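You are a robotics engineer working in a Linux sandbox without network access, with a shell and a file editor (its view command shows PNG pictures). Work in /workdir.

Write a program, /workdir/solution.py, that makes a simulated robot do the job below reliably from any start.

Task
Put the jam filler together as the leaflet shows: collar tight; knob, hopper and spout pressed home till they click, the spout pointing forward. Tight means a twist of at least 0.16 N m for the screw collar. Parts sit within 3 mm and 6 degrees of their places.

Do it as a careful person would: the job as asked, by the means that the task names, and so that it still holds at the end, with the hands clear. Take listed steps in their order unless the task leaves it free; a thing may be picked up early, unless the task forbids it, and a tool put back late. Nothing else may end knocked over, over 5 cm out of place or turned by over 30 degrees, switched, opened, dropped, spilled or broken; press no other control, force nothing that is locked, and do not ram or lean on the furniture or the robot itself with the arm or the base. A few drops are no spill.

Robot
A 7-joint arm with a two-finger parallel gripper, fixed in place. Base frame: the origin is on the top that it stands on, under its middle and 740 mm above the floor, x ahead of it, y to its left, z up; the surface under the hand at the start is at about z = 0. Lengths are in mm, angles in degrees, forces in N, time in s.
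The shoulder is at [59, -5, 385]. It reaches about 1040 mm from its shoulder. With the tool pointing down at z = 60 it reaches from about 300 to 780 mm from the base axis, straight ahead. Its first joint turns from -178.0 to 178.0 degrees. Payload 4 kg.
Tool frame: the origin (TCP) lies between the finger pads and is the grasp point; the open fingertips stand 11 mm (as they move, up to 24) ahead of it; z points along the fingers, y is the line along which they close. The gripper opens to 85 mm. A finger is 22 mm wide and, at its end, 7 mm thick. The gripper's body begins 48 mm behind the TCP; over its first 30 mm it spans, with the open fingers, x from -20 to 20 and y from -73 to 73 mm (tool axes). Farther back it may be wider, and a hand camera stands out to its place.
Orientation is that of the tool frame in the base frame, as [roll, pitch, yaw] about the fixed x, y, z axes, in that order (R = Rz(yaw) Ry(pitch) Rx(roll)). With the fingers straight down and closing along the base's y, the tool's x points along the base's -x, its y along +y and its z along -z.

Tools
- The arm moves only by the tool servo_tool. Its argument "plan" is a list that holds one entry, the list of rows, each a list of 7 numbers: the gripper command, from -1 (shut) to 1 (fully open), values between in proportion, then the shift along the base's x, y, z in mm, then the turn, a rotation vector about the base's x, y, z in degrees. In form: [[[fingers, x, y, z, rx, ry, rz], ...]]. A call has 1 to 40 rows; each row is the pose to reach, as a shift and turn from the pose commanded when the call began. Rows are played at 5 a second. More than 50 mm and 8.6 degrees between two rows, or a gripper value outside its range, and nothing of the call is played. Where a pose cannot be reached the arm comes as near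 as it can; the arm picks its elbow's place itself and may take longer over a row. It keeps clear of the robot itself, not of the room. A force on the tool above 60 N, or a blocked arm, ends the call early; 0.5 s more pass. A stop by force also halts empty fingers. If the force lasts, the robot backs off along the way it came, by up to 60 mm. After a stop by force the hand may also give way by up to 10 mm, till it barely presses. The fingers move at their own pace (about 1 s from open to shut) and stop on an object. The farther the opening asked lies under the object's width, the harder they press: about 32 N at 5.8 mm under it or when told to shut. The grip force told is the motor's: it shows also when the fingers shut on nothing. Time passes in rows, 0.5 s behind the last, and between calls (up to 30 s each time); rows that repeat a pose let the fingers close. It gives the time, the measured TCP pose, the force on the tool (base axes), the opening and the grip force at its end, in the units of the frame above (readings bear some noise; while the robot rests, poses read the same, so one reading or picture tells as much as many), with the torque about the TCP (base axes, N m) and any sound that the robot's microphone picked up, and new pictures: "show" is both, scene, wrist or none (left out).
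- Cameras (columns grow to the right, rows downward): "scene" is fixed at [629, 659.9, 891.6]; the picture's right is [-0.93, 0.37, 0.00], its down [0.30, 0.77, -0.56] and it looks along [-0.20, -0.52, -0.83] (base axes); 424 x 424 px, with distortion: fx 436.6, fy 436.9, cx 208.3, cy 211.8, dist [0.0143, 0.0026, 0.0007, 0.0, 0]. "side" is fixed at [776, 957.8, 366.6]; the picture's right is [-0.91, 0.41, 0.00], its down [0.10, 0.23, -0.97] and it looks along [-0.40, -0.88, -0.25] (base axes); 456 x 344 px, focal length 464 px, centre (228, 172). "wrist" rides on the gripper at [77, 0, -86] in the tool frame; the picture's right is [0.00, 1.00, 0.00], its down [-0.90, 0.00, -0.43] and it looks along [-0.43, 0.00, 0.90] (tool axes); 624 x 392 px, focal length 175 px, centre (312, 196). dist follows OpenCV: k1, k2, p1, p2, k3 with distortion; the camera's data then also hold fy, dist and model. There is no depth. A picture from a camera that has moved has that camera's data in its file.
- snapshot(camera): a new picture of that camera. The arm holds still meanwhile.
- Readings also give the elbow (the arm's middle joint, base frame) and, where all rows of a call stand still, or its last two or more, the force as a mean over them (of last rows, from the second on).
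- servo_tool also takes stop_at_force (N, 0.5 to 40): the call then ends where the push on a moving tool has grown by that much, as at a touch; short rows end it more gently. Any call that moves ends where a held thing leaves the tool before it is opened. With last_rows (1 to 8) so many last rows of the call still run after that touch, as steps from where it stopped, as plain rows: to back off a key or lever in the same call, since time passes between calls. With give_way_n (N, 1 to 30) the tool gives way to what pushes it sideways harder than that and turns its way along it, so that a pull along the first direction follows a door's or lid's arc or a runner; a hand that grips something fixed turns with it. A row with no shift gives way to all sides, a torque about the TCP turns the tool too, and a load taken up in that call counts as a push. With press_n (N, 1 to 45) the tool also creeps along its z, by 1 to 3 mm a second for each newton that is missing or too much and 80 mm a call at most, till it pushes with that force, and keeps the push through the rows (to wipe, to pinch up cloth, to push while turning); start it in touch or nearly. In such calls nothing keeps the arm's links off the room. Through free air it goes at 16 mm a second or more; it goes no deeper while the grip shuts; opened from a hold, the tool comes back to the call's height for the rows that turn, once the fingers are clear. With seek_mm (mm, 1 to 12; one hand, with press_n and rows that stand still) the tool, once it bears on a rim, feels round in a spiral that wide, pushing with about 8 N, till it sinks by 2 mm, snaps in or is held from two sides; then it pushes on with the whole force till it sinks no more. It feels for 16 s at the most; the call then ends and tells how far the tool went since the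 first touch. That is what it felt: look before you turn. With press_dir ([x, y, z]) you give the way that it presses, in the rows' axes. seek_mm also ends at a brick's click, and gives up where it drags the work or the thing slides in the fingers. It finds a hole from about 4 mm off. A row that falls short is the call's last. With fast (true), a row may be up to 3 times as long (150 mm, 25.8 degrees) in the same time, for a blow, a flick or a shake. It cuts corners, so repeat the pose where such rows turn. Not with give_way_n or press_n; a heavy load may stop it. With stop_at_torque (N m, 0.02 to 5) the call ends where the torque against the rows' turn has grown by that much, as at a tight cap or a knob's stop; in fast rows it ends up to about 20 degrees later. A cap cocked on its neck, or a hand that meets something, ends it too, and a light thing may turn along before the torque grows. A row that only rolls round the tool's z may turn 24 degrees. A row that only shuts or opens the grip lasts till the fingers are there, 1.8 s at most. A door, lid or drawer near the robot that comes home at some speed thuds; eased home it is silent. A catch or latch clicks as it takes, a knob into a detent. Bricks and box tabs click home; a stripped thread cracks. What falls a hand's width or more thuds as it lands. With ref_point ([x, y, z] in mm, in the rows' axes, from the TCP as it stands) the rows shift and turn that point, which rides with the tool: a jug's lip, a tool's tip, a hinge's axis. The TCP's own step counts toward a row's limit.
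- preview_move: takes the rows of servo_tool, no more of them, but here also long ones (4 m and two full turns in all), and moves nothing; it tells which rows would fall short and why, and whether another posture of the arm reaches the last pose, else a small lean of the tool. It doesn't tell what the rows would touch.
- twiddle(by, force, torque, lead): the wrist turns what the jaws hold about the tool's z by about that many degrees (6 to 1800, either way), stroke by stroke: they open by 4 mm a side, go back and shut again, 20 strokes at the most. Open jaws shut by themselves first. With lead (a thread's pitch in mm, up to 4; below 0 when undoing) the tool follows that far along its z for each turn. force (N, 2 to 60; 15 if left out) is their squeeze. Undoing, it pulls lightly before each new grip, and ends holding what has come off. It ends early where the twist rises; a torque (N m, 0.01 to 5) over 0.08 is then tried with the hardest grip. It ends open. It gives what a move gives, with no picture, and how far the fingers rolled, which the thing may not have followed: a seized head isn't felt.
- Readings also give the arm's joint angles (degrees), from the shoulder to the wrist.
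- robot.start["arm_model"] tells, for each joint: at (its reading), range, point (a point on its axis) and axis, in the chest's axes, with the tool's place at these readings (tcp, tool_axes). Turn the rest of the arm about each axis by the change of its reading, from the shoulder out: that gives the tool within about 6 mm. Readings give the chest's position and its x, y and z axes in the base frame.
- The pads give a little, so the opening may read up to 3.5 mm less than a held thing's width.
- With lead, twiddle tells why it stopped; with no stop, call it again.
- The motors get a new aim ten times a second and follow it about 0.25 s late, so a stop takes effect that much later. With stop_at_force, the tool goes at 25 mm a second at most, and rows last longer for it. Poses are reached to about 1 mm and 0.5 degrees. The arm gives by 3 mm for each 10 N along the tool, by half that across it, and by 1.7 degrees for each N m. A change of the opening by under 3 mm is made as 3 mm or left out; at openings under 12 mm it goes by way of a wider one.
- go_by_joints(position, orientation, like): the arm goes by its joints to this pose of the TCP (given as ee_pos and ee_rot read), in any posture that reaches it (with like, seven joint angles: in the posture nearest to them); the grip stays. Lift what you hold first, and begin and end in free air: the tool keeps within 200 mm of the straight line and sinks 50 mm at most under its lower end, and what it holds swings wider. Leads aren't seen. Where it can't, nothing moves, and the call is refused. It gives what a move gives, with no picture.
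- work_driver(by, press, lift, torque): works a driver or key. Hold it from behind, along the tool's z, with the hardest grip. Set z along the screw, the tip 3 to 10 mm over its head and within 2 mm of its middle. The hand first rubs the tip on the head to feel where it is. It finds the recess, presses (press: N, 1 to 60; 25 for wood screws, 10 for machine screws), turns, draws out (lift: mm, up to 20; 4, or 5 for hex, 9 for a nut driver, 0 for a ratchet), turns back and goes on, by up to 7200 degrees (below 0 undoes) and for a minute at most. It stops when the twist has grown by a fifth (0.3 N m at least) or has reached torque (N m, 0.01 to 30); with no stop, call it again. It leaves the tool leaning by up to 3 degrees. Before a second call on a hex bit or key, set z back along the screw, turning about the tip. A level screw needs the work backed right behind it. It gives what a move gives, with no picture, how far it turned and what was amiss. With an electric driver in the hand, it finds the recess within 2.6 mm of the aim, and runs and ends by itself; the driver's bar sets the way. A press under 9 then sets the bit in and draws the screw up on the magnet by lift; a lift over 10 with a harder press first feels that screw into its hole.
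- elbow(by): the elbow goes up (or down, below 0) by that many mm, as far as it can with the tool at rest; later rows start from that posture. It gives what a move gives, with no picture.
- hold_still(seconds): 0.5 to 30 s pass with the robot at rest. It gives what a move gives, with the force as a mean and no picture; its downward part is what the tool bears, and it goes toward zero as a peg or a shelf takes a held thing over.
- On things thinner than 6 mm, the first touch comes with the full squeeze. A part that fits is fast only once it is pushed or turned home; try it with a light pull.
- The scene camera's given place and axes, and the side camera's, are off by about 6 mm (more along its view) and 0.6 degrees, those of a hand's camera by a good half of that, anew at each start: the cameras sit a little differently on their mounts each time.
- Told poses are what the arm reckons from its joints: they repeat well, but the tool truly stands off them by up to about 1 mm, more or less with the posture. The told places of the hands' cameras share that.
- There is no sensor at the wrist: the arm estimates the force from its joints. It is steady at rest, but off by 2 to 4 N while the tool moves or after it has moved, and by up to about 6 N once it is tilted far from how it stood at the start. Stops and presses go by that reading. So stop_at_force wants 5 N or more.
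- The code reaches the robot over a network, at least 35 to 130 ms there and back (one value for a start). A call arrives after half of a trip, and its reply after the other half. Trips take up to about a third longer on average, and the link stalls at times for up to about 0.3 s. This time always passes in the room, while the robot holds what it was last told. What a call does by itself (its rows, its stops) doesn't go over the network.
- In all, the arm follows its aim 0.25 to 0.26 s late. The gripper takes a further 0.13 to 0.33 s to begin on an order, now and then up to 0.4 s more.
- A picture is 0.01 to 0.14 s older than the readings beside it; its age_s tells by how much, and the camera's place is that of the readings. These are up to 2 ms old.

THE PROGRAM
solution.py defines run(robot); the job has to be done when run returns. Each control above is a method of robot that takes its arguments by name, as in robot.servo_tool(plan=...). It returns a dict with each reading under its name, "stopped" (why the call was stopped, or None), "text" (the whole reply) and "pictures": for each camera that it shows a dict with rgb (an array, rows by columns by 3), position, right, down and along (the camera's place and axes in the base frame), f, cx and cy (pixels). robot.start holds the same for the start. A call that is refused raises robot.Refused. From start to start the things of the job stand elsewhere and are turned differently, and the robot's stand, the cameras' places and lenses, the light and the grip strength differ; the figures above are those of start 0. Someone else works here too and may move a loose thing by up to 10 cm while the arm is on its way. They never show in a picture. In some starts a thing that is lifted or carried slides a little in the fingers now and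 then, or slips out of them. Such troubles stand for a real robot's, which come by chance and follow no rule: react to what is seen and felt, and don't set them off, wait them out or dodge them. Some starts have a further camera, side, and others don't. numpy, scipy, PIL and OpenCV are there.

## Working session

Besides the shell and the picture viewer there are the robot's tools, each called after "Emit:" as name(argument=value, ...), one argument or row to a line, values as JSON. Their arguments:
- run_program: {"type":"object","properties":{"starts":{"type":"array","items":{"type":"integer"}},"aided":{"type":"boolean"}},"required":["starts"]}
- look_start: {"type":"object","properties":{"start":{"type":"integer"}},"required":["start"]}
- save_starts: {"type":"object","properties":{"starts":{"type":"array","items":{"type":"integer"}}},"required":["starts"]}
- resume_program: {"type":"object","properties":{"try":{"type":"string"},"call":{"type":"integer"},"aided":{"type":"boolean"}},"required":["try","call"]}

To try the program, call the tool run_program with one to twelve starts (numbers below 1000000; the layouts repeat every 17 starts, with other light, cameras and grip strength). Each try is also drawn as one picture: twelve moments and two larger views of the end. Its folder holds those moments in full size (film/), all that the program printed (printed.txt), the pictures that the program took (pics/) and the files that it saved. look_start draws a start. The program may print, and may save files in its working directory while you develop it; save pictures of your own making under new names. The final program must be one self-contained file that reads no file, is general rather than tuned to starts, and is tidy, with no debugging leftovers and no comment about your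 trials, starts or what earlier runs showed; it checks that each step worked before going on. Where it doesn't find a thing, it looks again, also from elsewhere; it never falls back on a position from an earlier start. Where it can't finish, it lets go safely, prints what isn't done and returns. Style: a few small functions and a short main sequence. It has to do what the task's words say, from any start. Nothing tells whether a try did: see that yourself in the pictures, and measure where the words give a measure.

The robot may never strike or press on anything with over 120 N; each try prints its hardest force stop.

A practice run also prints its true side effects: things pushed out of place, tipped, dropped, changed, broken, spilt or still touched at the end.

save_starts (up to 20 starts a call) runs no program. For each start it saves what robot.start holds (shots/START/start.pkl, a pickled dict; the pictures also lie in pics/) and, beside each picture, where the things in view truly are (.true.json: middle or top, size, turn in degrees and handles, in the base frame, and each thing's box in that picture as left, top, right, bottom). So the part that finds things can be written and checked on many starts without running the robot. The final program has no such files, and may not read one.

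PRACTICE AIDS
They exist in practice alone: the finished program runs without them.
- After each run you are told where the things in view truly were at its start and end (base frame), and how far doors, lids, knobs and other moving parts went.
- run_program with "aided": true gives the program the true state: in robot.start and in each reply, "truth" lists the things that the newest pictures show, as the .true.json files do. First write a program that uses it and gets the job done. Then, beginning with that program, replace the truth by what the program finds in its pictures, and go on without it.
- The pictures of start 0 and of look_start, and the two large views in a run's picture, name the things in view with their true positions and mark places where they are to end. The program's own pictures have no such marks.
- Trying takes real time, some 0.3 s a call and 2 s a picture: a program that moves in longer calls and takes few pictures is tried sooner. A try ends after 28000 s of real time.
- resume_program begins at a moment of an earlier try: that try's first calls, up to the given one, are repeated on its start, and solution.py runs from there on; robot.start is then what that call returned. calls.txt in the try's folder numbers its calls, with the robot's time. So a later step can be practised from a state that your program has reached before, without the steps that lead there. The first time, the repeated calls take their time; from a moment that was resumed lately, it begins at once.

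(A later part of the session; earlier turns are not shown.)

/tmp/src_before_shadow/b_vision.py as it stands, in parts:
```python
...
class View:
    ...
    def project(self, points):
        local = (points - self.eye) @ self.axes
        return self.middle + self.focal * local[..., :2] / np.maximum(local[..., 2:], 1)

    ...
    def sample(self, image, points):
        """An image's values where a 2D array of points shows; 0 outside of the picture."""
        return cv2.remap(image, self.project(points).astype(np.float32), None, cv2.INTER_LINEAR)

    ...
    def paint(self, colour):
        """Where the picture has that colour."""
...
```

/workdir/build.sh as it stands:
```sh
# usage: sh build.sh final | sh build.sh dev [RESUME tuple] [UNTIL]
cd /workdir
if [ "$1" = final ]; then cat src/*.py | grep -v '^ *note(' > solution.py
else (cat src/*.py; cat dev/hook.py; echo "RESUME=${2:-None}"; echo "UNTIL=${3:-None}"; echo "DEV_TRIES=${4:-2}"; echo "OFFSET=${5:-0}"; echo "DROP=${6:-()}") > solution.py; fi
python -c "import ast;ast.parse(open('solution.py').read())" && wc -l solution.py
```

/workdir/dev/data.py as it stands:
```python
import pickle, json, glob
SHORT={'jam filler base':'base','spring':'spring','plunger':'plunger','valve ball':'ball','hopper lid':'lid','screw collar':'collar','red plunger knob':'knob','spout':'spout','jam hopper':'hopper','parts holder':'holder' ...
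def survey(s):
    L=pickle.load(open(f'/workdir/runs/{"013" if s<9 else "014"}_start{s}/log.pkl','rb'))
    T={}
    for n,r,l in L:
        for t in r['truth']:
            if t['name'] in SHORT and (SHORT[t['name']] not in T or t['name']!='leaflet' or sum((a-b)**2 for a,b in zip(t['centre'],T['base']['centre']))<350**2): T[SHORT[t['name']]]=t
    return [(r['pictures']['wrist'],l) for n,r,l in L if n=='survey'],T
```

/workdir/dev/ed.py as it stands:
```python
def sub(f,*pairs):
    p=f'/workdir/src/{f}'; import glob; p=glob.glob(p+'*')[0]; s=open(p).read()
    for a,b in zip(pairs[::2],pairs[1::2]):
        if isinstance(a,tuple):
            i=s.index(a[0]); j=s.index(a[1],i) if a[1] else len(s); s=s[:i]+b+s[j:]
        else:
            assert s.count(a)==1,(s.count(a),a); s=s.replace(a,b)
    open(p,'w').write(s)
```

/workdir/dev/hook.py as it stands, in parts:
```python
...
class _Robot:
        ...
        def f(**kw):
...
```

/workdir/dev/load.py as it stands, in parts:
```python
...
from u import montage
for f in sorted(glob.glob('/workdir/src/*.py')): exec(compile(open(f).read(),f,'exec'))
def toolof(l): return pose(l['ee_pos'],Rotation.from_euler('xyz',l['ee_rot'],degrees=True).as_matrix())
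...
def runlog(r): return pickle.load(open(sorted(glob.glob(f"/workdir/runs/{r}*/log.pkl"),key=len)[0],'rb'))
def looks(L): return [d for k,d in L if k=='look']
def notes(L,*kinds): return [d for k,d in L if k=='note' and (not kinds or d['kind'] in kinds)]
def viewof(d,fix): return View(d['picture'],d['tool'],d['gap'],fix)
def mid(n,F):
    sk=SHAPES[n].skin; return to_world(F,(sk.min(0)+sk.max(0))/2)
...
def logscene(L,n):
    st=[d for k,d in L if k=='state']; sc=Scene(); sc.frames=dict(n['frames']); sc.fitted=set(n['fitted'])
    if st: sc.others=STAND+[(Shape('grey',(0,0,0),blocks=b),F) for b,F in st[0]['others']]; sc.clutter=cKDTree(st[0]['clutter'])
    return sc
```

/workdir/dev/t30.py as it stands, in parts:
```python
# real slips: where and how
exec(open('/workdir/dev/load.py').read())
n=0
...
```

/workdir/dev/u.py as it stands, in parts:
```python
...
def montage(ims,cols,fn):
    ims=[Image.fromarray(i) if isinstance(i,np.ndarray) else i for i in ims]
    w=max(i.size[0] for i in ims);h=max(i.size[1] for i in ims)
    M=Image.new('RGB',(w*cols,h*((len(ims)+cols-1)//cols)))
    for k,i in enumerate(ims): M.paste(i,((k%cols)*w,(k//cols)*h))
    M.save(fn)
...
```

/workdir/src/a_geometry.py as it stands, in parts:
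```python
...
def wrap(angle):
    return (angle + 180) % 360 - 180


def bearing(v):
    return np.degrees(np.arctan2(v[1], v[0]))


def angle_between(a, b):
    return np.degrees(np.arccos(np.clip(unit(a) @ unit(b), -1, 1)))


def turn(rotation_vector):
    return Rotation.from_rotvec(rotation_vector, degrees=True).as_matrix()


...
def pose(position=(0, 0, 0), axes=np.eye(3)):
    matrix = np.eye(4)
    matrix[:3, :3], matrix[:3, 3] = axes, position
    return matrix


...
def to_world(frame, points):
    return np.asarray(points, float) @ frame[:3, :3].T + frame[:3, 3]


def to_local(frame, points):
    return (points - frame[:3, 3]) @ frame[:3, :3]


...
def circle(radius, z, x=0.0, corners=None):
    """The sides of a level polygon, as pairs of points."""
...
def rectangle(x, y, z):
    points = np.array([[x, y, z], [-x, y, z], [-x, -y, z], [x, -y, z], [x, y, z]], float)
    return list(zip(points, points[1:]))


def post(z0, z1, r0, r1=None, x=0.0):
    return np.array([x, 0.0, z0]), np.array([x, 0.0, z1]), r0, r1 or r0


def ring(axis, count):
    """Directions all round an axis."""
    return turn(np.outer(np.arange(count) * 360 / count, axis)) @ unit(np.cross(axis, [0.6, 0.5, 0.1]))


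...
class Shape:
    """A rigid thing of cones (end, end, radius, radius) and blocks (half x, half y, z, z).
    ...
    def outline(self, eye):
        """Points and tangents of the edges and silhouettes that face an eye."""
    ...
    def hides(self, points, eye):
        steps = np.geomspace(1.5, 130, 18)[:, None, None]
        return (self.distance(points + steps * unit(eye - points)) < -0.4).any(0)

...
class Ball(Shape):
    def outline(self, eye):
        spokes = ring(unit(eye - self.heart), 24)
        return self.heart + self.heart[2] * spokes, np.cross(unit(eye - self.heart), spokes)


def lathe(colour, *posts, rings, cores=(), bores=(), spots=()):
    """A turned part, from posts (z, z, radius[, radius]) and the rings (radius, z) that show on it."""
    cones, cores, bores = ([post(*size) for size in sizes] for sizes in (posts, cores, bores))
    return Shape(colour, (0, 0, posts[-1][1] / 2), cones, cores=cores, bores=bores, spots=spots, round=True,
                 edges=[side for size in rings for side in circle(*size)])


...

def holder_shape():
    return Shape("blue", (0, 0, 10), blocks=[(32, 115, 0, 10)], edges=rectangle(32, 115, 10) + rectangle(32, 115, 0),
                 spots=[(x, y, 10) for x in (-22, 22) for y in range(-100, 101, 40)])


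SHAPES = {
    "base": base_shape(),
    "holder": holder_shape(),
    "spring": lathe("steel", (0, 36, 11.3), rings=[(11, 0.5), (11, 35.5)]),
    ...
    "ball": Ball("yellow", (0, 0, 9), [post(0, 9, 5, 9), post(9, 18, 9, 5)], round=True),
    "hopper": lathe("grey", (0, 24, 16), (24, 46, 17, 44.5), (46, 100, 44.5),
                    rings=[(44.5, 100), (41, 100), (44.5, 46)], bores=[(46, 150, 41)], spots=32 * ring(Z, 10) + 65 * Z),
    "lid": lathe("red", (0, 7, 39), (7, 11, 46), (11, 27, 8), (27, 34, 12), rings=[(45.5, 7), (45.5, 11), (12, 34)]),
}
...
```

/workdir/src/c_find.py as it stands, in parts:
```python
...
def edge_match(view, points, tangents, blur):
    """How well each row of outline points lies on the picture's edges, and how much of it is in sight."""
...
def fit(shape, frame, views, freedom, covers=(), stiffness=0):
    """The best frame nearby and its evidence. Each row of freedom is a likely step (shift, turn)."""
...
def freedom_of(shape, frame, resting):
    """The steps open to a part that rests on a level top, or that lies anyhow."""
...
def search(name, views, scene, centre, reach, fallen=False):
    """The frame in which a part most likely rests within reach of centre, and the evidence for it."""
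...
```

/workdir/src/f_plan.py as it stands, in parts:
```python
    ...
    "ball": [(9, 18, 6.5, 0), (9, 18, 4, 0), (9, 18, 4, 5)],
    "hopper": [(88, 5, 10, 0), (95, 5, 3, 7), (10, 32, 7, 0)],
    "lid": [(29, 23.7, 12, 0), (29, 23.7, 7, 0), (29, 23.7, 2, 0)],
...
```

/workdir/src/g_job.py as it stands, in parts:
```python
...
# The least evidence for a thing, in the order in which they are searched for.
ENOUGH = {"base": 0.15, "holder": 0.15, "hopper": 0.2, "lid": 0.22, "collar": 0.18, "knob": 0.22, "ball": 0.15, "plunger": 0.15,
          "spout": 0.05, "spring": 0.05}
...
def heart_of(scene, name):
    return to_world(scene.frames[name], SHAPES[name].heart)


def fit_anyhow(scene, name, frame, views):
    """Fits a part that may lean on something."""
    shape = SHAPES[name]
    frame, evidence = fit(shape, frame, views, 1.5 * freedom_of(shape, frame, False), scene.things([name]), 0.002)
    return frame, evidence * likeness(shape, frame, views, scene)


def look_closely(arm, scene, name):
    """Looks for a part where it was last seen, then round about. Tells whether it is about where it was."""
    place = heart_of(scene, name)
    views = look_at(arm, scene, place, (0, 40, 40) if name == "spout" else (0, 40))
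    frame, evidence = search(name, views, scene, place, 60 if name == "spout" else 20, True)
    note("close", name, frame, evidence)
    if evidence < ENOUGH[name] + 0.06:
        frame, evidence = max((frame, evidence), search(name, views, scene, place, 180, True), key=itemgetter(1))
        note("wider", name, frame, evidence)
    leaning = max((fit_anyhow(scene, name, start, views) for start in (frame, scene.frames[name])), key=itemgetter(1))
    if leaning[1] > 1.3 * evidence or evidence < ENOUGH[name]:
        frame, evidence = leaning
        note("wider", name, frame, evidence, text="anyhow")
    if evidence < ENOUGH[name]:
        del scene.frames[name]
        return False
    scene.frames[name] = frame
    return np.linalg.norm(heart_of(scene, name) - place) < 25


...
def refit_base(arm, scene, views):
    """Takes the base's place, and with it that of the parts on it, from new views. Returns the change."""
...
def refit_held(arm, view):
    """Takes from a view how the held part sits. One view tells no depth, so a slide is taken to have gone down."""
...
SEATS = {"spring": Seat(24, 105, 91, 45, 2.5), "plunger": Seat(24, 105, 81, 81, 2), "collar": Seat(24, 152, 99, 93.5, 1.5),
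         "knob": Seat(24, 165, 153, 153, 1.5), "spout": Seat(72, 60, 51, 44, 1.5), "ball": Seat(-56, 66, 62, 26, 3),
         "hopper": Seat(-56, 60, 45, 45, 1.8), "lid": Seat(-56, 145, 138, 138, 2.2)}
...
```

View /workdir/dev/m.png

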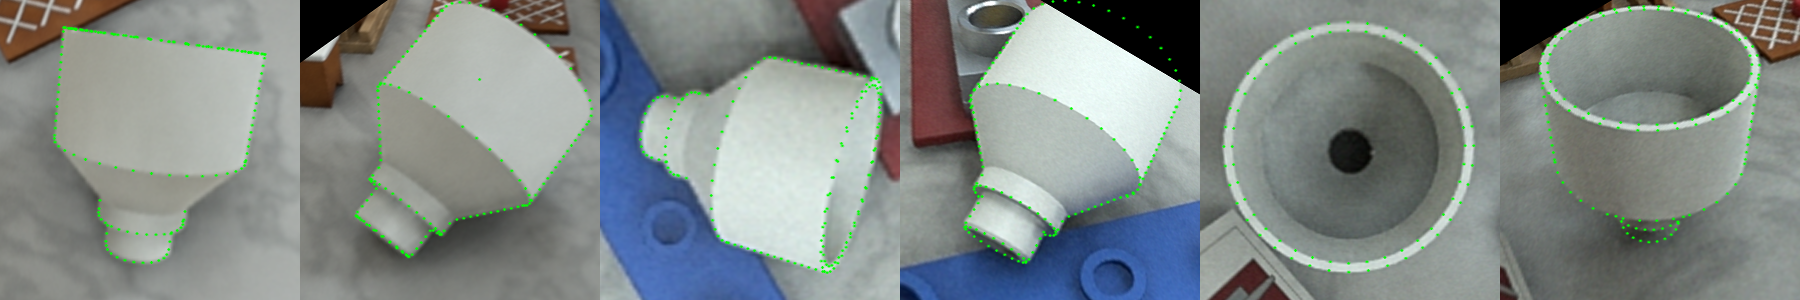

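```bash
cd /workdir && cp -r src /tmp/src_old2 && python - <<'E'
exec(open('/workdir/dev/ed.py').read())
sub('a_',('''    "hopper": lathe(''','''    "lid": lathe('''),'''    "hopper": lathe("grey", (0, 16, 15.7), (16, 25, 20.7), (25, 52, 21, 44.3), (52, 100, 44.3), bores=[(52, 250, 41)],
                    rings=[(15.2, 0), (20.7, 16), (44.3, 52), (44.3, 100), (41, 100)], spots=32 * ring(Z, 10) + 65 * Z),
''','steps = np.geomspace(1.5, 130, 18)[:, None, None]','steps = np.arange(1.5, 130, 2.5 if self.bores else 5)[:, None, None]')
sub('f_','(10, 32, 7, 0)]','(3, 31.5, 7, 0)]')
sub('g_','''    leaning = max((fit_anyhow(scene, name, start, views) for start in (frame, scene.frames[name])), key=itemgetter(1))
    if leaning[1] > 1.3 * evidence or evidence < ENOUGH[name]:
        frame, evidence = leaning
''','''    leaning, better = max((fit_anyhow(scene, name, start, views) for start in (frame, scene.frames[name])), key=itemgetter(1))
    unlike = angle_between(leaning[:3, 2], frame[:3, 2]) > 10 or np.linalg.norm((leaning - frame)[:3, 3]) > 6
    if better > 1.3 * evidence and (unlike or evidence < ENOUGH[name]):
        frame, evidence = leaning, better
''')
E
cat > dev/t32.py <<'E'
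# regression of survey search / base refit / held fits with a given src dir
import sys
src=open('/workdir/dev/load.py').read().replace('/workdir/src/',sys.argv[1]+'/'); exec(src)
R={}
class A: pass
for r in sys.argv[2:]:
    L=runlog(r); st=[d for k,d in L if k=='state'][0]; fix=st['fix']; V=[viewof(d,fix) for d in looks(L)[:7]]
    for n in notes(L,'survey')[:10]:
        if n['name'] in('hopper','collar','plunger') and n['name'] in st['truth']:
            sc=logscene(L,n); t=looks(L)[6]['truth'][n['name']]; F,e=search(n['name'],V,sc,heart_of(sc,'base'),370,False)
            R.setdefault('survey '+n['name'],[]).append([e,np.linalg.norm(mid(n['name'],F)-t['centre'])])
    for n in notes(L,'held'):
        lk=[d for d in looks(L) if d['call']<=n['call']][-1]; v=viewof(lk,fix); sc=logscene(L,n); a=A(); a.tool,a.held,a.hold,a.gap=lk['tool'],n['held'],n['hold'],lk['gap']
        refit_held(a,v); err=mid(a.held,a.tool@a.hold)-n['truth'][a.held]['centre']
        refit_base(a,sc,[v]); eb=sc.frames['base']@[SEATS[a.held].x,0,0,1]; tb=n['truth']['base']; eb=eb[:2]-(np.array(tb['centre'])+turn(tb['yaw']*Z)@X*SEATS[a.held].x)[:2]
        R.setdefault('aim '+a.held,[]).append([np.linalg.norm(err[:2]-eb),abs(err[2])])
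for k,v in R.items(): print(k,len(v),'mean',np.mean(v,0),'min',np.min(v,0),'max',np.max(v,0))
E
export OMP_NUM_THREADS=1 OPENBLAS_NUM_THREADS=1; RR="028_start13 028_start18 028_start24 028_start26 028_start29 027_start21 027_start22 027_start16 025_start10 025_start11"; (time timeout 570 python dev/t32.py /tmp/src_old2 $RR > /tmp/a.txt 2>&1 & time timeout 570 python dev/t32.py /workdir/src $RR > /tmp/b.txt 2>&1; wait); cat /tmp/a.txt; echo; cat /tmp/b.txt
```

```text
survey hopper 10 mean [0.45 2.41] min [0.38 0.75] max [ 0.51 10.7 ]
survey collar 10 mean [0.45 1.53] min [0.4  0.73] max [0.48 2.54]
survey plunger 10 mean [0.29 1.59] min [0.26 0.46] max [0.33 2.46]
aim spring 20 mean [1.12 0.5 ] min [0.21 0.  ] max [2.33 1.79]
aim plunger 20 mean [0.92 0.27] min [0.14 0.05] max [2.38 0.61]
aim collar 20 mean [1.15 0.37] min [0.33 0.01] max [1.9  1.45]
aim knob 20 mean [1.19 0.67] min [0.39 0.02] max [2.21 3.23]
aim spout 20 mean [1.4  1.15] min [0.25 0.21] max [3.88 2.78]
aim ball 20 mean [0.87 1.03] min [0.17 0.06] max [1.56 5.99]
aim hopper 20 mean [1.84 1.46] min [0.67 0.01] max [2.62 2.86]
aim lid 20 mean [0.71 0.38] min [0.37 0.05] max [1.12 0.64]

survey hopper 10 mean [0.47 2.47] min [0.4 1. ] max [ 0.53 10.59]
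survey collar 10 mean [0.48 1.5 ] min [0.44 0.79] max [0.52 2.53]
survey plunger 10 mean [0.29 1.59] min [0.26 0.46] max [0.33 2.46]
aim spring 20 mean [1.12 0.5 ] min [0.21 0.  ] max [2.34 1.79]
aim plunger 20 mean [0.95 0.3 ] min [0.24 0.05] max [2.38 1.15]
aim collar 20 mean [1.14 0.38] min [0.36 0.01] max [1.87 1.53]
aim knob 20 mean [1.19 0.68] min [0.38 0.02] max [2.22 3.23]
aim spout 20 mean [1.38 1.15] min [0.28 0.2 ] max [3.89 2.78]
aim ball 20 mean [0.87 1.03] min [0.17 0.06] max [1.57 5.99]
aim hopper 20 mean [1.52 1.32] min [0.76 0.03] max [2.4  2.87]
aim lid 20 mean [0.69 0.38] min [0.34 0.05] max [1.15 0.64]
real	3m53.018s
user	3m44.257s
sys	0m5.130s

real	4m45.538s
user	8m20.766s
sys	0m10.514s
```

```bash
cd /workdir && cat runs/02[3-9]*/trace.txt | grep -v '^ *[0-9]\|^---\|^DROPPED\|^Not done\|^FAILED\|^The jam' | sed 's/[0-9.]\+ mm/N mm/' | sort | uniq -c | sort -rn; grep "survey holder" runs/02[78]*/trace.txt | cut -c1-110; python - <<'E'
exec(open('/workdir/dev/load.py').read())
ims=[]
for r in ('028_start29','028_start26','028_start18','028_start13'):
    L=runlog(r); st=[d for k,d in L if k=='state'][0]; fix=st['fix']; H=st['frames'].get('holder')
    lk=[d for d in looks(L)][-12:]
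    t=[d['truth']['holder'] for d in looks(L) if 'holder' in d['truth']][0]; print(t)
    c=np.array(t['centre'])*[1,1,0]
    best=max(lk,key=lambda d: viewof(d,fix).sample(viewof(d,fix).paint('blue'),(c+np.outer(np.arange(-110,111,10),turn(t['yaw']*Z)@Y)+10*Z)[None]).sum()/np.linalg.norm(viewof(d,fix).eye-c)**.3)
    v=viewof(best,fix); G=c+np.arange(-50,50,.4)[:,None,None]*(turn(t['yaw']*Z)@X)+np.arange(-140,140,.4)[None,:,None]*(turn(t['yaw']*Z)@Y)+10*Z
    ims.append(cv2.remap(v.rgb,v.project(G).astype(np.float32),None,cv2.INTER_CUBIC))
montage(ims,2,'dev/m.png')
E
```

```text
     13 spout: the arm didn't get there (out of reach)
     10 spout: the spout's nozzle can't be reached
      8 hopper: the hopper wasn't found
      6 hopper: the base isn't in sight
      5 spout: the spout left the fingers
      5 spout: the spout isn't where it was
      4 spring: the spring left the fingers
      4 spout: the fingers closed to N mm on the spout
      4 lid: there is no clear way
      4 lid: the lid wasn't found
      4 hopper: there is no clear way
      4 collar: the collar left the fingers
      4 ball: the ball left the fingers
      3 spring: the spring isn't where it was
      3 lid: the lid left the fingers
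      3 knob: the knob wasn't found
      3 hopper: the hopper left the fingers
      3 collar: the collar isn't where it was
      3 collar: the collar isn't tight
      3 ball: there is no clear way
      2 plunger: the plunger left the fingers
      2 lid: the lid doesn't sit in its place
      2 ball: the fingers closed to N mm on the ball
      1 spout: the spout wasn't found
      1 spout: the spout doesn't point forward
      1 spout: the spout doesn't go in
      1 spout: the spout didn't click
      1 spout: the arm didn't get there (stopped in row 32: the arm was blocked (forearm on something outside); the commanded pose is now the measured one)
      1 spout: the arm didn't get there (stopped in row 2: the arm was blocked (forearm on something outside); the commanded pose is now the measured one)
      1 spout: the arm didn't get there (stopped in row 22: the force on the tool passed its limit at 65 N (the readings are from after the stop); the commanded pose is now the measured one)
      1 plunger: the plunger wasn't found
      1 knob: the knob left the fingers
      1 collar: the collar doesn't go in
runs/027_start0/trace.txt: 15  70s survey holder 0.34 err [ 1.1  0.5 -8. ] tilt 0/0 
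runs/027_start13/trace.txt: 15  69s survey holder 0.28 err [ 0.6 -1.2 -8. ] tilt 0/0 
runs/027_start16/trace.txt: 15  52s survey holder 0.30 err [ 0.2  1.1 -8. ] tilt 0/0 
runs/027_start18/trace.txt: 15  52s survey holder 0.24 err [-1.9 -0.8 -8. ] tilt 0/0 
runs/027_start2/trace.txt: 15  70s survey holder 0.31 err [ 0.5  0.8 -8. ] tilt 0/0 
runs/027_start20/trace.txt: 15  52s survey holder 0.31 err [-1.2 -0.7 -8. ] tilt 0/0 
runs/027_start21/trace.txt: 15  72s survey holder 0.25 err [-1.   1.2 -8. ] tilt 0/0 
runs/027_start22/trace.txt: 15  56s survey holder 0.31 err [-2.1  0.7 -8. ] tilt 0/0 
runs/028_start13/trace.txt: 15  66s survey holder 0.28 err [ 0.9 -1.2 -8. ] tilt 0/0 
runs/028_start18/trace.txt: 15  71s survey holder 0.23 err [-1.9 -1.2 -8. ] tilt 0/0 
runs/028_start20/trace.txt: 15  66s survey holder 0.31 err [-0.9 -1.  -8. ] tilt 0/0 
runs/028_start24/trace.txt: 15  61s survey holder 0.44 err [-1.1 -1.1 -8. ] tilt 0/0 
runs/028_start26/trace.txt: 15  81s survey holder 0.28 err [-1.4  0.1 -8. ] tilt 0/0 
runs/028_start29/trace.txt: 15  68s survey holder 0.15 err [ 0.  -1.1 -8. ] tilt 0/0 
{'name': 'parts holder', 'centre': [265.0, 805.0, 13.0], 'size': [64.0, 230.0, 25.0], 'yaw': -90.0, 'tilt': 0, 'foot_top_z': [0.0, 25.0]}
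{'name': 'parts holder', 'centre': [773.0, -251.0, 13.0], 'size': [64.0, 230.0, 25.0], 'yaw': -169.0, 'tilt': 0, 'foot_top_z': [0.0, 25.0]}
{'name': 'parts holder', 'centre': [288.0, 753.0, 13.0], 'size': [64.0, 230.0, 25.0], 'yaw': -101.0, 'tilt': 0, 'foot_top_z': [0.0, 25.0]}
{'name': 'parts holder', 'centre': [315.0, 655.0, 13.0], 'size': [64.0, 230.0, 25.0], 'yaw': -90.0, 'tilt': 0, 'foot_top_z': [0.0, 25.0]}
```

View /workdir/dev/m.png

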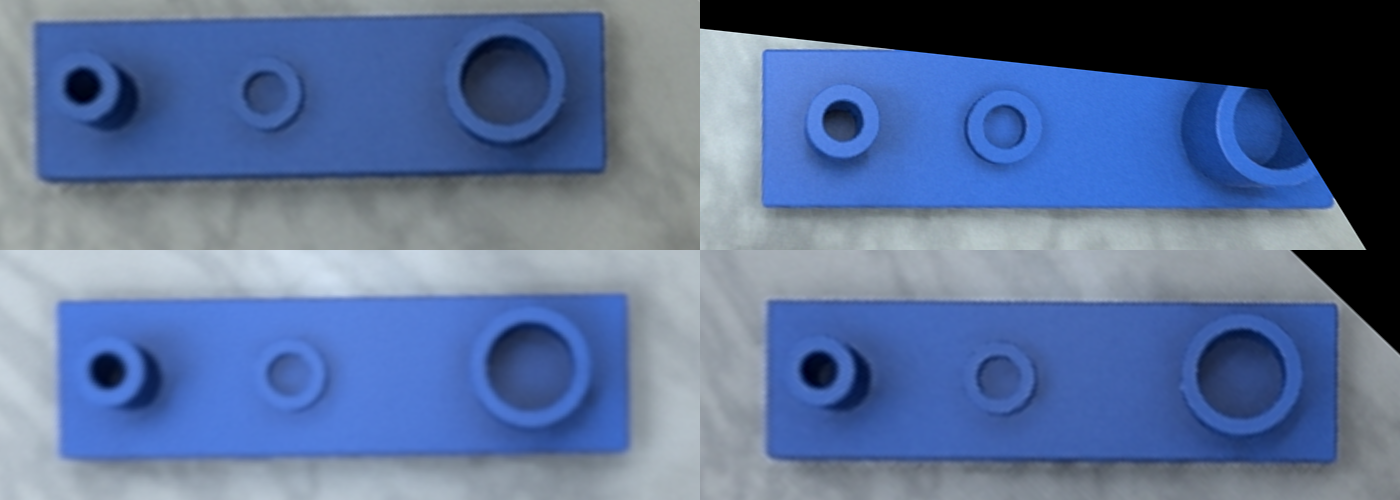

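```bash
cd /workdir && python - <<'E'
exec(open('/workdir/dev/load.py').read())
def mk(p):
    S=[(p[0],p[1],p[2],p[3]),(p[4],p[5],p[6],p[7]),(p[8],p[9],p[10],p[11])]
    return Shape("blue",(0,0,10),[post(10,z,r,x=x) for x,z,r,_ in S],[(115,32,0,10)],rectangle(115,32,10)+rectangle(115,32,0)+[s for x,z,r,ri in S for rr in (r,ri) for s in circle(rr,z,x)],spots=[(x,y,10) for y in (-26,26) for x in range(-100,101,40)])
p=np.array([75,25,22.5,17,-20,14,14.5,9,-83,25,13,7.5]); D=[]
for r in ('028_start29','028_start26','028_start18','028_start13','028_start24'):
    L=runlog(r); st=[d for k,d in L if k=='state'][0]; fix=st['fix']
    t=[d['truth']['holder'] for d in looks(L) if 'holder' in d['truth']][-1]; F=pose(np.array(t['centre'])*[1,1,0],turn((t['yaw']+90)*Z))
    V=sorted([viewof(d,fix) for d in looks(L)[-9:]],key=lambda v:-v.sample(v.paint('blue'),to_world(F,mk(p).spots)[None]).sum())[:3]
    D.append([F,V])
def score(sh):
    s=[]
    for G,V in D:
        for v in V:
            P,T=sh.outline(to_local(G,v.eye)); m,f=edge_match(v,to_world(G,P)[None],(T@G[:3,:3].T)[None],.6); s.append(m[0]/(f[0]+.15))
    return np.mean(s)
for it in range(3):
    for d in D: d[0]=fit(mk(p),d[0],d[1],freedom_of(mk(p),d[0],True)/2)[0]
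    for i in range(len(p)):
        c=[(score(mk(p+np.eye(12)[i]*x)),x) for x in (-2,-1,-.5,0,.5,1,2)]; p[i]+=max(c)[1]
    print(p,score(mk(p)))
E
```

```text
[ 75.   24.   22.5  17.  -20.   15.   12.5   9.  -84.   25.5  12.5   7. ] 0.422683173617744
[ 75.   23.5  22.5  17.  -19.5  14.   10.5   9.  -84.5  25.5  12.5   7. ] 0.4319248403666112
[ 75.   23.5  22.5  17.  -20.   14.    8.5   9.  -84.5  25.5  12.5   7. ] 0.43740032465753903
```

```bash
cd /workdir && python - <<'E'
exec(open('/workdir/dev/ed.py').read())
sub('a_',('def holder_shape','SHAPES = {'),'''def holder_shape():
    mouths = [(22.5, 24, 75), (17, 24, 75), (9, 14, -20), (12.5, 25, -84.5), (7, 25, -84.5)]
    return Shape("blue", (0, 0, 10), [post(10, 24, 22.5, x=75), post(10, 25, 12.5, x=-84.5)], [(115, 32, 0, 10)],
                 rectangle(115, 32, 10) + rectangle(115, 32, 0) + [side for mouth in mouths for side in circle(*mouth)],
                 cores=[post(10, 14, 14.5, x=-20)], spots=[(x, y, 10) for x in range(-100, 101, 40) for y in (-22, 22)])


''')
E
cat > dev/t33.py <<'E'
exec(open('/workdir/dev/load.py').read())
for r in sys.argv[1:]:
    L=runlog(r); st=[d for k,d in L if k=='state'][0]; fix=st['fix']; V=[viewof(d,fix) for d in looks(L)[:7]]
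    n=[n for n in notes(L,'survey') if n['name']=='holder'][0]; sc=logscene(L,n); t=[d['truth']['holder'] for d in looks(L) if 'holder' in d['truth']][0]
    F,e=search('holder',V,sc,heart_of(sc,'base'),370,False); print(r,f"was {n['value']:.2f} now {e:.2f}",(F[:2,3]-t['centre'][:2]).round(1),wrap(bearing(F[:3,0])-t['yaw']-90).round(1),flush=True)
E
export OMP_NUM_THREADS=1 OPENBLAS_NUM_THREADS=1; (python dev/t33.py 028_start13 028_start18 028_start24 028_start26 028_start29 027_start21 027_start22 027_start16 028_start20 > /tmp/a.txt 2>&1 &  python dev/t33.py 025_start10 025_start11 025_start14 025_start6 025_start8 027_start0 027_start2 024_start15 024_start12 > /tmp/b.txt 2>&1; wait); cat /tmp/a.txt /tmp/b.txt
```

```text
028_start13 was 0.28 now 0.22 [ 0.4 -1.4] -0.2
028_start18 was 0.23 now 0.19 [-3.  -0.5] 0.3
028_start24 was 0.44 now 0.39 [-1.1 -0.3] -0.1
028_start26 was 0.28 now 0.24 [-1.4  0.7] -0.3
028_start29 was 0.15 now 0.14 [-0.8 -0.7] -0.2
027_start21 was 0.25 now 0.20 [-1.4  1.4] -0.0
027_start22 was 0.31 now 0.24 [-2.3  1.1] 0.2
027_start16 was 0.30 now 0.23 [-0.5  1. ] -0.6
028_start20 was 0.31 now 0.25 [-1.1  0.3] 0.1
025_start10 was 0.31 now 0.25 [-1.8  1.4] -0.0
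025_start11 was 0.28 now 0.22 [-1.3 -2.1] 0.2
025_start14 was 0.28 now 0.22 [1.4 1. ] -0.1
025_start6 was 0.28 now 0.22 [0.9 0.4] 0.2
025_start8 was 0.25 now 0.21 [-0.3  1.3] 0.2
027_start0 was 0.34 now 0.29 [0.9 0.8] -0.5
027_start2 was 0.31 now 0.25 [0.2 1.3] 0.5
024_start15 was 0.30 now 0.24 [-1.   1.6] -0.8
024_start12 was 0.17 now 0.16 [-2.5  1.7] 0.1
```

```bash
cd /workdir && python - <<'E'
exec(open('/workdir/dev/ed.py').read())
sub('g_','"holder": 0.15','"holder": 0.08')
E
grep -c "isn't in sight" runs/02*/trace.txt | grep -v ":0"; grep -B3 "fingers closed to .* spout" runs/02[3-8]*/trace.txt | grep "aside\|plan\|closed" | cut -c1-140; echo; grep -h " aside spout" runs/02[5-9]*/trace.txt | awk '{print $7}' | sort | uniq -c; sh build.sh dev None None 10
```

```text
runs/023_start7/trace.txt:3
runs/023_start9/trace.txt:3
runs/023_start0/trace.txt-185 619s aside spout 18.01  width 23 rank 1.0 z 0.2
runs/023_start0/trace.txt:spout: the fingers closed to 0.0 mm on the spout
runs/023_start0/trace.txt-202 686s aside spout 18.24  width 23 rank 1.0 z 0.2
runs/023_start0/trace.txt:spout: the fingers closed to 0.0 mm on the spout
runs/023_start9/trace.txt-181 616s aside spout 18.40  width 22 rank 1.0 z 0.3
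runs/023_start9/trace.txt:spout: the fingers closed to 0.0 mm on the spout
runs/028_start29/trace.txt- 29 368s aside spout 29.10  width 58 rank 7.0 z 0.0
runs/028_start29/trace.txt:spout: the fingers closed to 41.2 mm on the spout

     15 14
      4 23
      1 58
      1 8
1679 solution.py
```

Emit:
run_program(
  starts=[20,17,31,32,33,27,46,39],
  aided=true,
)

```text
start 20: the program ran to its end; ended at 920 s after 385 calls; force stops 0; side effects: none; picture: runs/030_start20/film.png
truly, at the start (base frame, mm): jam filler base middle [321.0, -352.0, 53.0], turned -177.0 degrees; spring middle [287.0, -238.0, 18.0], turned 162.0 degrees; plunger middle [127.0, -281.0, 42.0], turned -139.0 degrees; valve ball middle [568.0, -302.0, 9.0], turned -67.0 degrees; hopper lid middle [391.0, -195.0, 17.0], turned 171.0 degrees; screw collar middle [183.0, -173.0, 9.0], turned -147.0 degrees; red plunger knob middle [271.0, -141.0, 14.0], turned 4.0 degrees; spout middle [318.0, -440.0, 12.0], turned -91.0 degrees; jam hopper middle [505.0, -390.0, 60.0], turned 0.0 degrees; leaflet middle [318.0, -586.0, 133.0], turned -179.0 degrees; gingerbread chimney middle [20.0, -330.0, 20.0], turned 180.0 degrees; window gable middle [-95.0, -448.0, 62.0], turned 180.0 degrees; door gable middle [-95.0, -406.0, 62.0], turned 180.0 degrees; gingerbread wall middle [-95.0, -364.0, 40.0], turned 180.0 degrees; biscuit rack middle [-95.0, -385.0, 10.0], turned 180.0 degrees; gingerbread wall middle [-95.0, -322.0, 40.0], turned 180.0 degrees
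truly, at the end (base frame, mm): jam filler base middle [321.0, -352.0, 53.0], turned -177.0 degrees; spring middle [297.0, -352.0, 63.0], turned 155.0 degrees; plunger middle [296.0, -353.0, 123.0], turned -144.0 degrees; valve ball middle [378.0, -350.0, 35.0], turned -105.0 degrees; hopper lid middle [377.0, -349.0, 155.0], turned 179.0 degrees; screw collar middle [296.0, -353.0, 102.0], turned -142.0 degrees; red plunger knob middle [296.0, -353.0, 167.0], turned 7.0 degrees; spout middle [249.0, -330.0, 74.0], turned 180.0 degrees; jam hopper middle [376.0, -349.0, 95.0], turned 4.0 degrees; leaflet middle [318.0, -586.0, 133.0], turned -179.0 degrees; parts holder middle [505.0, -315.0, 13.0], turned 180.0 degrees; gingerbread chimney middle [20.0, -330.0, 20.0], turned 180.0 degrees
collar: the collar isn't where it was
The jam filler is put together.

start 17: the program ran to its end; ended at 843 s after 341 calls; force stops 0; side effects: none; picture: runs/030_start17/film.png
truly, at the start (base frame, mm): jam filler base middle [541.0, 83.0, 53.0], turned -134.0 degrees; spring middle [343.0, -83.0, 18.0], turned 155.0 degrees; plunger middle [571.0, -39.0, 42.0], turned -93.0 degrees; valve ball middle [359.0, 173.0, 9.0], turned 83.0 degrees; hopper lid middle [444.0, 287.0, 17.0], turned 15.0 degrees; screw collar middle [409.0, -177.0, 9.0], turned 79.0 degrees; red plunger knob middle [351.0, 31.0, 14.0], turned -23.0 degrees; spout middle [642.0, 298.0, 7.0], turned 30.0 degrees; jam hopper middle [730.0, 144.0, 60.0], turned 57.0 degrees; leaflet middle [698.0, -130.0, 133.0], turned -137.0 degrees; gingerbread chimney middle [318.0, -149.0, 20.0], turned -135.0 degrees; window gable middle [320.0, -313.0, 62.0], turned -135.0 degrees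; door gable middle [291.0, -284.0, 62.0], turned -135.0 degrees; gingerbread wall middle [261.0, -254.0, 40.0], turned -135.0 degrees; gingerbread wall middle [231.0, -224.0, 40.0], turned -135.0 degrees; biscuit rack middle [276.0, -269.0, 10.0], turned -135.0 degrees
truly, at the end (base frame, mm): jam filler base middle [541.0, 83.0, 53.0], turned -134.0 degrees; spring middle [523.0, 66.0, 63.0], turned 162.0 degrees; plunger middle [524.0, 65.0, 123.0], turned -86.0 degrees; valve ball middle [579.0, 123.0, 35.0], turned 114.0 degrees; hopper lid middle [579.0, 123.0, 155.0], turned 10.0 degrees; screw collar middle [524.0, 65.0, 102.0], turned 95.0 degrees; red plunger knob middle [524.0, 65.0, 167.0], turned -22.0 degrees; spout middle [472.0, 49.0, 74.0], turned -135.0 degrees; jam hopper middle [579.0, 123.0, 95.0], turned 39.0 degrees; leaflet middle [698.0, -130.0, 133.0], turned -137.0 degrees; parts holder middle [641.0, 208.0, 13.0], turned -138.0 degrees; gingerbread chimney middle [318.0, -149.0, 20.0], turned -135.0 degrees
The jam filler is put together.

start 31: the program ran to its end; ended at 863 s after 359 calls; force stops 0; side effects: none; picture: runs/030_start31/film.png
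truly, at the start (base frame, mm): jam filler base middle [340.0, 375.0, 53.0], turned -90.0 degrees; spring middle [83.0, 312.0, 18.0], turned -13.0 degrees; plunger middle [191.0, 199.0, 42.0], turned -18.0 degrees; valve ball middle [277.0, 513.0, 9.0], turned -38.0 degrees; hopper lid middle [149.0, 412.0, 17.0], turned 76.0 degrees; screw collar middle [215.0, 301.0, 9.0], turned 12.0 degrees; red plunger knob middle [332.0, 198.0, 14.0], turned 81.0 degrees; spout middle [107.0, 544.0, 10.0], turned 129.0 degrees; jam hopper middle [344.0, 596.0, 60.0], turned 95.0 degrees; parts holder middle [269.0, 589.0, 13.0], turned -85.0 degrees
truly, at the end (base frame, mm): jam filler base middle [340.0, 375.0, 53.0], turned -90.0 degrees; plunger middle [340.0, 350.0, 123.0], turned -21.0 degrees; valve ball middle [340.0, 431.0, 35.0], turned -7.0 degrees; hopper lid middle [339.0, 431.0, 155.0], turned 58.0 degrees; screw collar middle [340.0, 350.0, 102.0], turned 17.0 degrees; red plunger knob middle [340.0, 350.0, 167.0], turned 80.0 degrees; spout middle [313.0, 302.0, 74.0], turned -89.0 degrees; jam hopper middle [340.0, 430.0, 95.0], turned 64.0 degrees; leaflet middle [548.0, 376.0, 133.0], turned -80.0 degrees; parts holder middle [269.0, 589.0, 13.0], turned -85.0 degrees; gingerbread chimney middle [330.0, 70.0, 20.0], turned -90.0 degrees
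The jam filler is put together.

start 32: the program ran to its end; ended at 970 s after 439 calls; force stops 0; side effects: none; picture: runs/030_start32/film.png
truly, at the start (base frame, mm): jam filler base middle [624.0, -290.0, 53.0], turned 177.0 degrees; spring middle [594.0, -126.0, 18.0], turned -101.0 degrees; plunger middle [450.0, -160.0, 42.0], turned -12.0 degrees; valve ball middle [561.0, -195.0, 9.0], turned -158.0 degrees; hopper lid middle [722.0, -161.0, 17.0], turned 1.0 degrees; screw collar middle [446.0, -350.0, 9.0], turned 69.0 degrees; red plunger knob middle [770.0, -18.0, 14.0], turned 100.0 degrees; spout middle [628.0, -404.0, 9.0], turned 107.0 degrees; jam hopper middle [840.0, -296.0, 60.0], turned -1.0 degrees; door gable middle [205.0, -356.0, 62.0], turned 180.0 degrees; window gable middle [205.0, -398.0, 62.0], turned 180.0 degrees; gingerbread chimney middle [320.0, -280.0, 20.0], turned 180.0 degrees; gingerbread wall middle [205.0, -314.0, 40.0], turned 180.0 degrees; gingerbread wall middle [205.0, -272.0, 40.0], turned 180.0 degrees; biscuit rack middle [205.0, -335.0, 10.0], turned 180.0 degrees; gingerbread roof middle [284.0, -165.0, 10.0], turned 180.0 degrees
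truly, at the end (base frame, mm): jam filler base middle [625.0, -290.0, 53.0], turned 177.0 degrees; spring middle [598.0, -289.0, 63.0], turned -89.0 degrees; plunger middle [599.0, -288.0, 123.0], turned -10.0 degrees; valve ball middle [679.0, -291.0, 35.0], turned -159.0 degrees; hopper lid middle [680.0, -293.0, 155.0], turned 1.0 degrees; screw collar middle [600.0, -288.0, 102.0], turned 73.0 degrees; red plunger knob middle [599.0, -288.0, 167.0], turned 102.0 degrees; spout middle [553.0, -259.0, 74.0], turned 178.0 degrees; jam hopper middle [679.0, -293.0, 95.0], turned 28.0 degrees; leaflet middle [630.0, -533.0, 133.0], turned 180.0 degrees; parts holder middle [841.0, -221.0, 13.0], turned 179.0 degrees; gingerbread chimney middle [320.0, -280.0, 20.0], turned 180.0 degrees; gingerbread roof middle [284.0, -165.0, 10.0], turned 180.0 degrees
The jam filler is put together.

start 33: the program ran to its end; ended at 949 s after 372 calls; force stops 0; side effects: none; picture: runs/030_start33/film.png
truly, at the start (base frame, mm): jam filler base middle [344.0, 554.0, 53.0], turned -93.0 degrees; spring middle [440.0, 426.0, 18.0], turned -52.0 degrees; plunger middle [186.0, 474.0, 42.0], turned 86.0 degrees; valve ball middle [193.0, 680.0, 9.0], turned -146.0 degrees; hopper lid middle [207.0, 580.0, 17.0], turned 97.0 degrees; screw collar middle [243.0, 398.0, 9.0], turned 23.0 degrees; red plunger knob middle [117.0, 682.0, 14.0], turned -10.0 degrees; spout middle [193.0, 811.0, 7.0], turned -65.0 degrees; jam hopper middle [414.0, 763.0, 60.0], turned 97.0 degrees; gingerbread chimney middle [330.0, 270.0, 20.0], turned -90.0 degrees; leaflet middle [587.0, 518.0, 133.0], turned -89.0 degrees; gingerbread roof middle [215.0, 234.0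, 10.0], turned -90.0 degrees; door gable middle [406.0, 155.0, 62.0], turned -90.0 degrees; gingerbread wall middle [322.0, 155.0, 40.0], turned -90.0 degrees; gingerbread wall middle [364.0, 155.0, 40.0], turned -90.0 degrees; window gable middle [448.0, 155.0, 62.0], turned -90.0 degrees
truly, at the end (base frame, mm): jam filler base middle [344.0, 555.0, 53.0], turned -93.0 degrees; plunger middle [343.0, 530.0, 123.0], turned 92.0 degrees; valve ball middle [347.0, 610.0, 35.0], turned 158.0 degrees; hopper lid middle [347.0, 610.0, 155.0], turned 95.0 degrees; screw collar middle [343.0, 530.0, 102.0], turned 29.0 degrees; red plunger knob middle [343.0, 530.0, 167.0], turned -16.0 degrees; spout middle [315.0, 484.0, 74.0], turned -95.0 degrees; jam hopper middle [347.0, 610.0, 95.0], turned -23.0 degrees; leaflet middle [587.0, 518.0, 133.0], turned -89.0 degrees; parts holder middle [342.0, 753.0, 13.0], turned -84.0 degrees; gingerbread chimney middle [330.0, 270.0, 20.0], turned -90.0 degrees
spout: the spout can't be got at where it lies
The jam filler is put together.

start 27: the program ran to its end; ended at 1212 s after 459 calls; force stops 0; side effects: none; picture: runs/030_start27/film.png
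truly, at the start (base frame, mm): jam filler base middle [647.0, 237.0, 53.0], turned -135.0 degrees; spring middle [497.0, 287.0, 18.0], turned 88.0 degrees; plunger middle [532.0, 103.0, 42.0], turned 53.0 degrees; valve ball middle [746.0, 461.0, 9.0], turned 165.0 degrees; hopper lid middle [561.0, 415.0, 17.0], turned -149.0 degrees; screw collar middle [700.0, 141.0, 9.0], turned -150.0 degrees; red plunger knob middle [476.0, 204.0, 14.0], turned -42.0 degrees; spout middle [440.0, 362.0, 7.0], turned 151.0 degrees; jam hopper middle [810.0, 329.0, 60.0], turned 45.0 degrees; gingerbread roof middle [318.0, 84.0, 10.0], turned -135.0 degrees
truly, at the end (base frame, mm): jam filler base middle [647.0, 237.0, 53.0], turned -135.0 degrees; spring middle [630.0, 220.0, 63.0], turned 81.0 degrees; plunger middle [630.0, 219.0, 123.0], turned 46.0 degrees; hopper lid middle [686.0, 276.0, 155.0], turned -154.0 degrees; screw collar middle [629.0, 219.0, 102.0], turned -145.0 degrees; red plunger knob middle [630.0, 219.0, 167.0], turned -41.0 degrees; spout middle [578.0, 205.0, 74.0], turned -138.0 degrees; jam hopper middle [686.0, 276.0, 95.0], turned 119.0 degrees; parts holder middle [757.0, 382.0, 13.0], turned -135.0 degrees; leaflet middle [791.0, 36.0, 133.0], turned -135.0 degrees; gingerbread chimney middle [424.0, 28.0, 20.0], turned -135.0 degrees
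spout: the spout left the fingers
hopper: the hopper left the fingers
The jam filler is put together.

start 46: the program ran to its end; ended at 1079 s after 422 calls; force stops 0; side effects: none; picture: runs/030_start46/film.png
truly, at the start (base frame, mm): jam filler base middle [298.0, 623.0, 53.0], turned -87.0 degrees; spring middle [140.0, 492.0, 18.0], turned -39.0 degrees; plunger middle [235.0, 459.0, 42.0], turned -55.0 degrees; valve ball middle [122.0, 729.0, 9.0], turned 84.0 degrees; hopper lid middle [83.0, 593.0, 17.0], turned 120.0 degrees; screw collar middle [300.0, 434.0, 9.0], turned 12.0 degrees; red plunger knob middle [382.0, 464.0, 14.0], turned -59.0 degrees; spout middle [131.0, 815.0, 11.0], turned 175.0 degrees; jam hopper middle [275.0, 792.0, 60.0], turned 174.0 degrees; gingerbread roof middle [165.0, 284.0, 10.0], turned -90.0 degrees
truly, at the end (base frame, mm): jam filler base middle [298.0, 623.0, 53.0], turned -87.0 degrees; spring middle [300.0, 598.0, 63.0], turned -28.0 degrees; plunger middle [299.0, 598.0, 123.0], turned -61.0 degrees; valve ball middle [297.0, 679.0, 35.0], turned -11.0 degrees; hopper lid middle [295.0, 679.0, 155.0], turned 127.0 degrees; screw collar middle [300.0, 598.0, 102.0], turned 19.0 degrees; red plunger knob middle [299.0, 598.0, 167.0], turned -51.0 degrees; spout middle [276.0, 548.0, 74.0], turned -86.0 degrees; jam hopper middle [296.0, 678.0, 95.0], turned 97.0 degrees; leaflet middle [537.0, 574.0, 133.0], turned -91.0 degrees; parts holder middle [255.0, 808.0, 13.0], turned -92.0 degrees; gingerbread chimney middle [280.0, 320.0, 20.0], turned -90.0 degrees; gingerbread roof middle [165.0, 284.0, 10.0], turned -90.0 degrees
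spout: the spout left the fingers
knob: the knob isn't where it was
The jam filler is put together.

start 39: the program ran to its end; ended at 901 s after 364 calls; force stops 0; side effects: none; picture: runs/030_start39/film.png
truly, at the start (base frame, mm): jam filler base middle [548.0, 106.0, 53.0], turned 44.0 degrees; spring middle [479.0, -49.0, 18.0], turned 23.0 degrees; plunger middle [392.0, 49.0, 42.0], turned 44.0 degrees; valve ball middle [545.0, 347.0, 9.0], turned -167.0 degrees; hopper lid middle [440.0, 273.0, 17.0], turned 112.0 degrees; screw collar middle [565.0, -49.0, 9.0], turned 122.0 degrees; red plunger knob middle [411.0, -144.0, 14.0], turned -27.0 degrees; spout middle [676.0, 44.0, 7.0], turned 44.0 degrees; jam hopper middle [761.0, 176.0, 60.0], turned 34.0 degrees; leaflet middle [720.0, -105.0, 133.0], turned -135.0 degrees; gingerbread chimney middle [354.0, -113.0, 20.0], turned -135.0 degrees; window gable middle [356.0, -278.0, 62.0], turned -135.0 degrees; door gable middle [326.0, -248.0, 62.0], turned -135.0 degrees; gingerbread wall middle [296.0, -219.0, 40.0], turned -135.0 degrees; gingerbread wall middle [267.0, -189.0, 40.0], turned -135.0 degrees; biscuit rack middle [311.0, -233.0, 10.0], turned -135.0 degrees
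truly, at the end (base frame, mm): jam filler base middle [548.0, 106.0, 53.0], turned 44.0 degrees; plunger middle [566.0, 123.0, 123.0], turned 40.0 degrees; hopper lid middle [508.0, 67.0, 155.0], turned 117.0 degrees; screw collar middle [566.0, 123.0, 102.0], turned 105.0 degrees; red plunger knob middle [566.0, 123.0, 167.0], turned -24.0 degrees; spout middle [617.0, 137.0, 74.0], turned 40.0 degrees; jam hopper middle [508.0, 68.0, 95.0], turned 28.0 degrees; gingerbread chimney middle [354.0, -113.0, 20.0], turned -135.0 degrees; parts holder middle [718.0, 238.0, 13.0], turned -146.0 degrees; leaflet middle [720.0, -105.0, 133.0], turned -135.0 degrees; gingerbread roof middle [247.0, -57.0, 10.0], turned -135.0 degrees; gingerbread wall middle [267.0, -189.0, 40.0], turned -135.0 degrees
The jam filler is put together.
```

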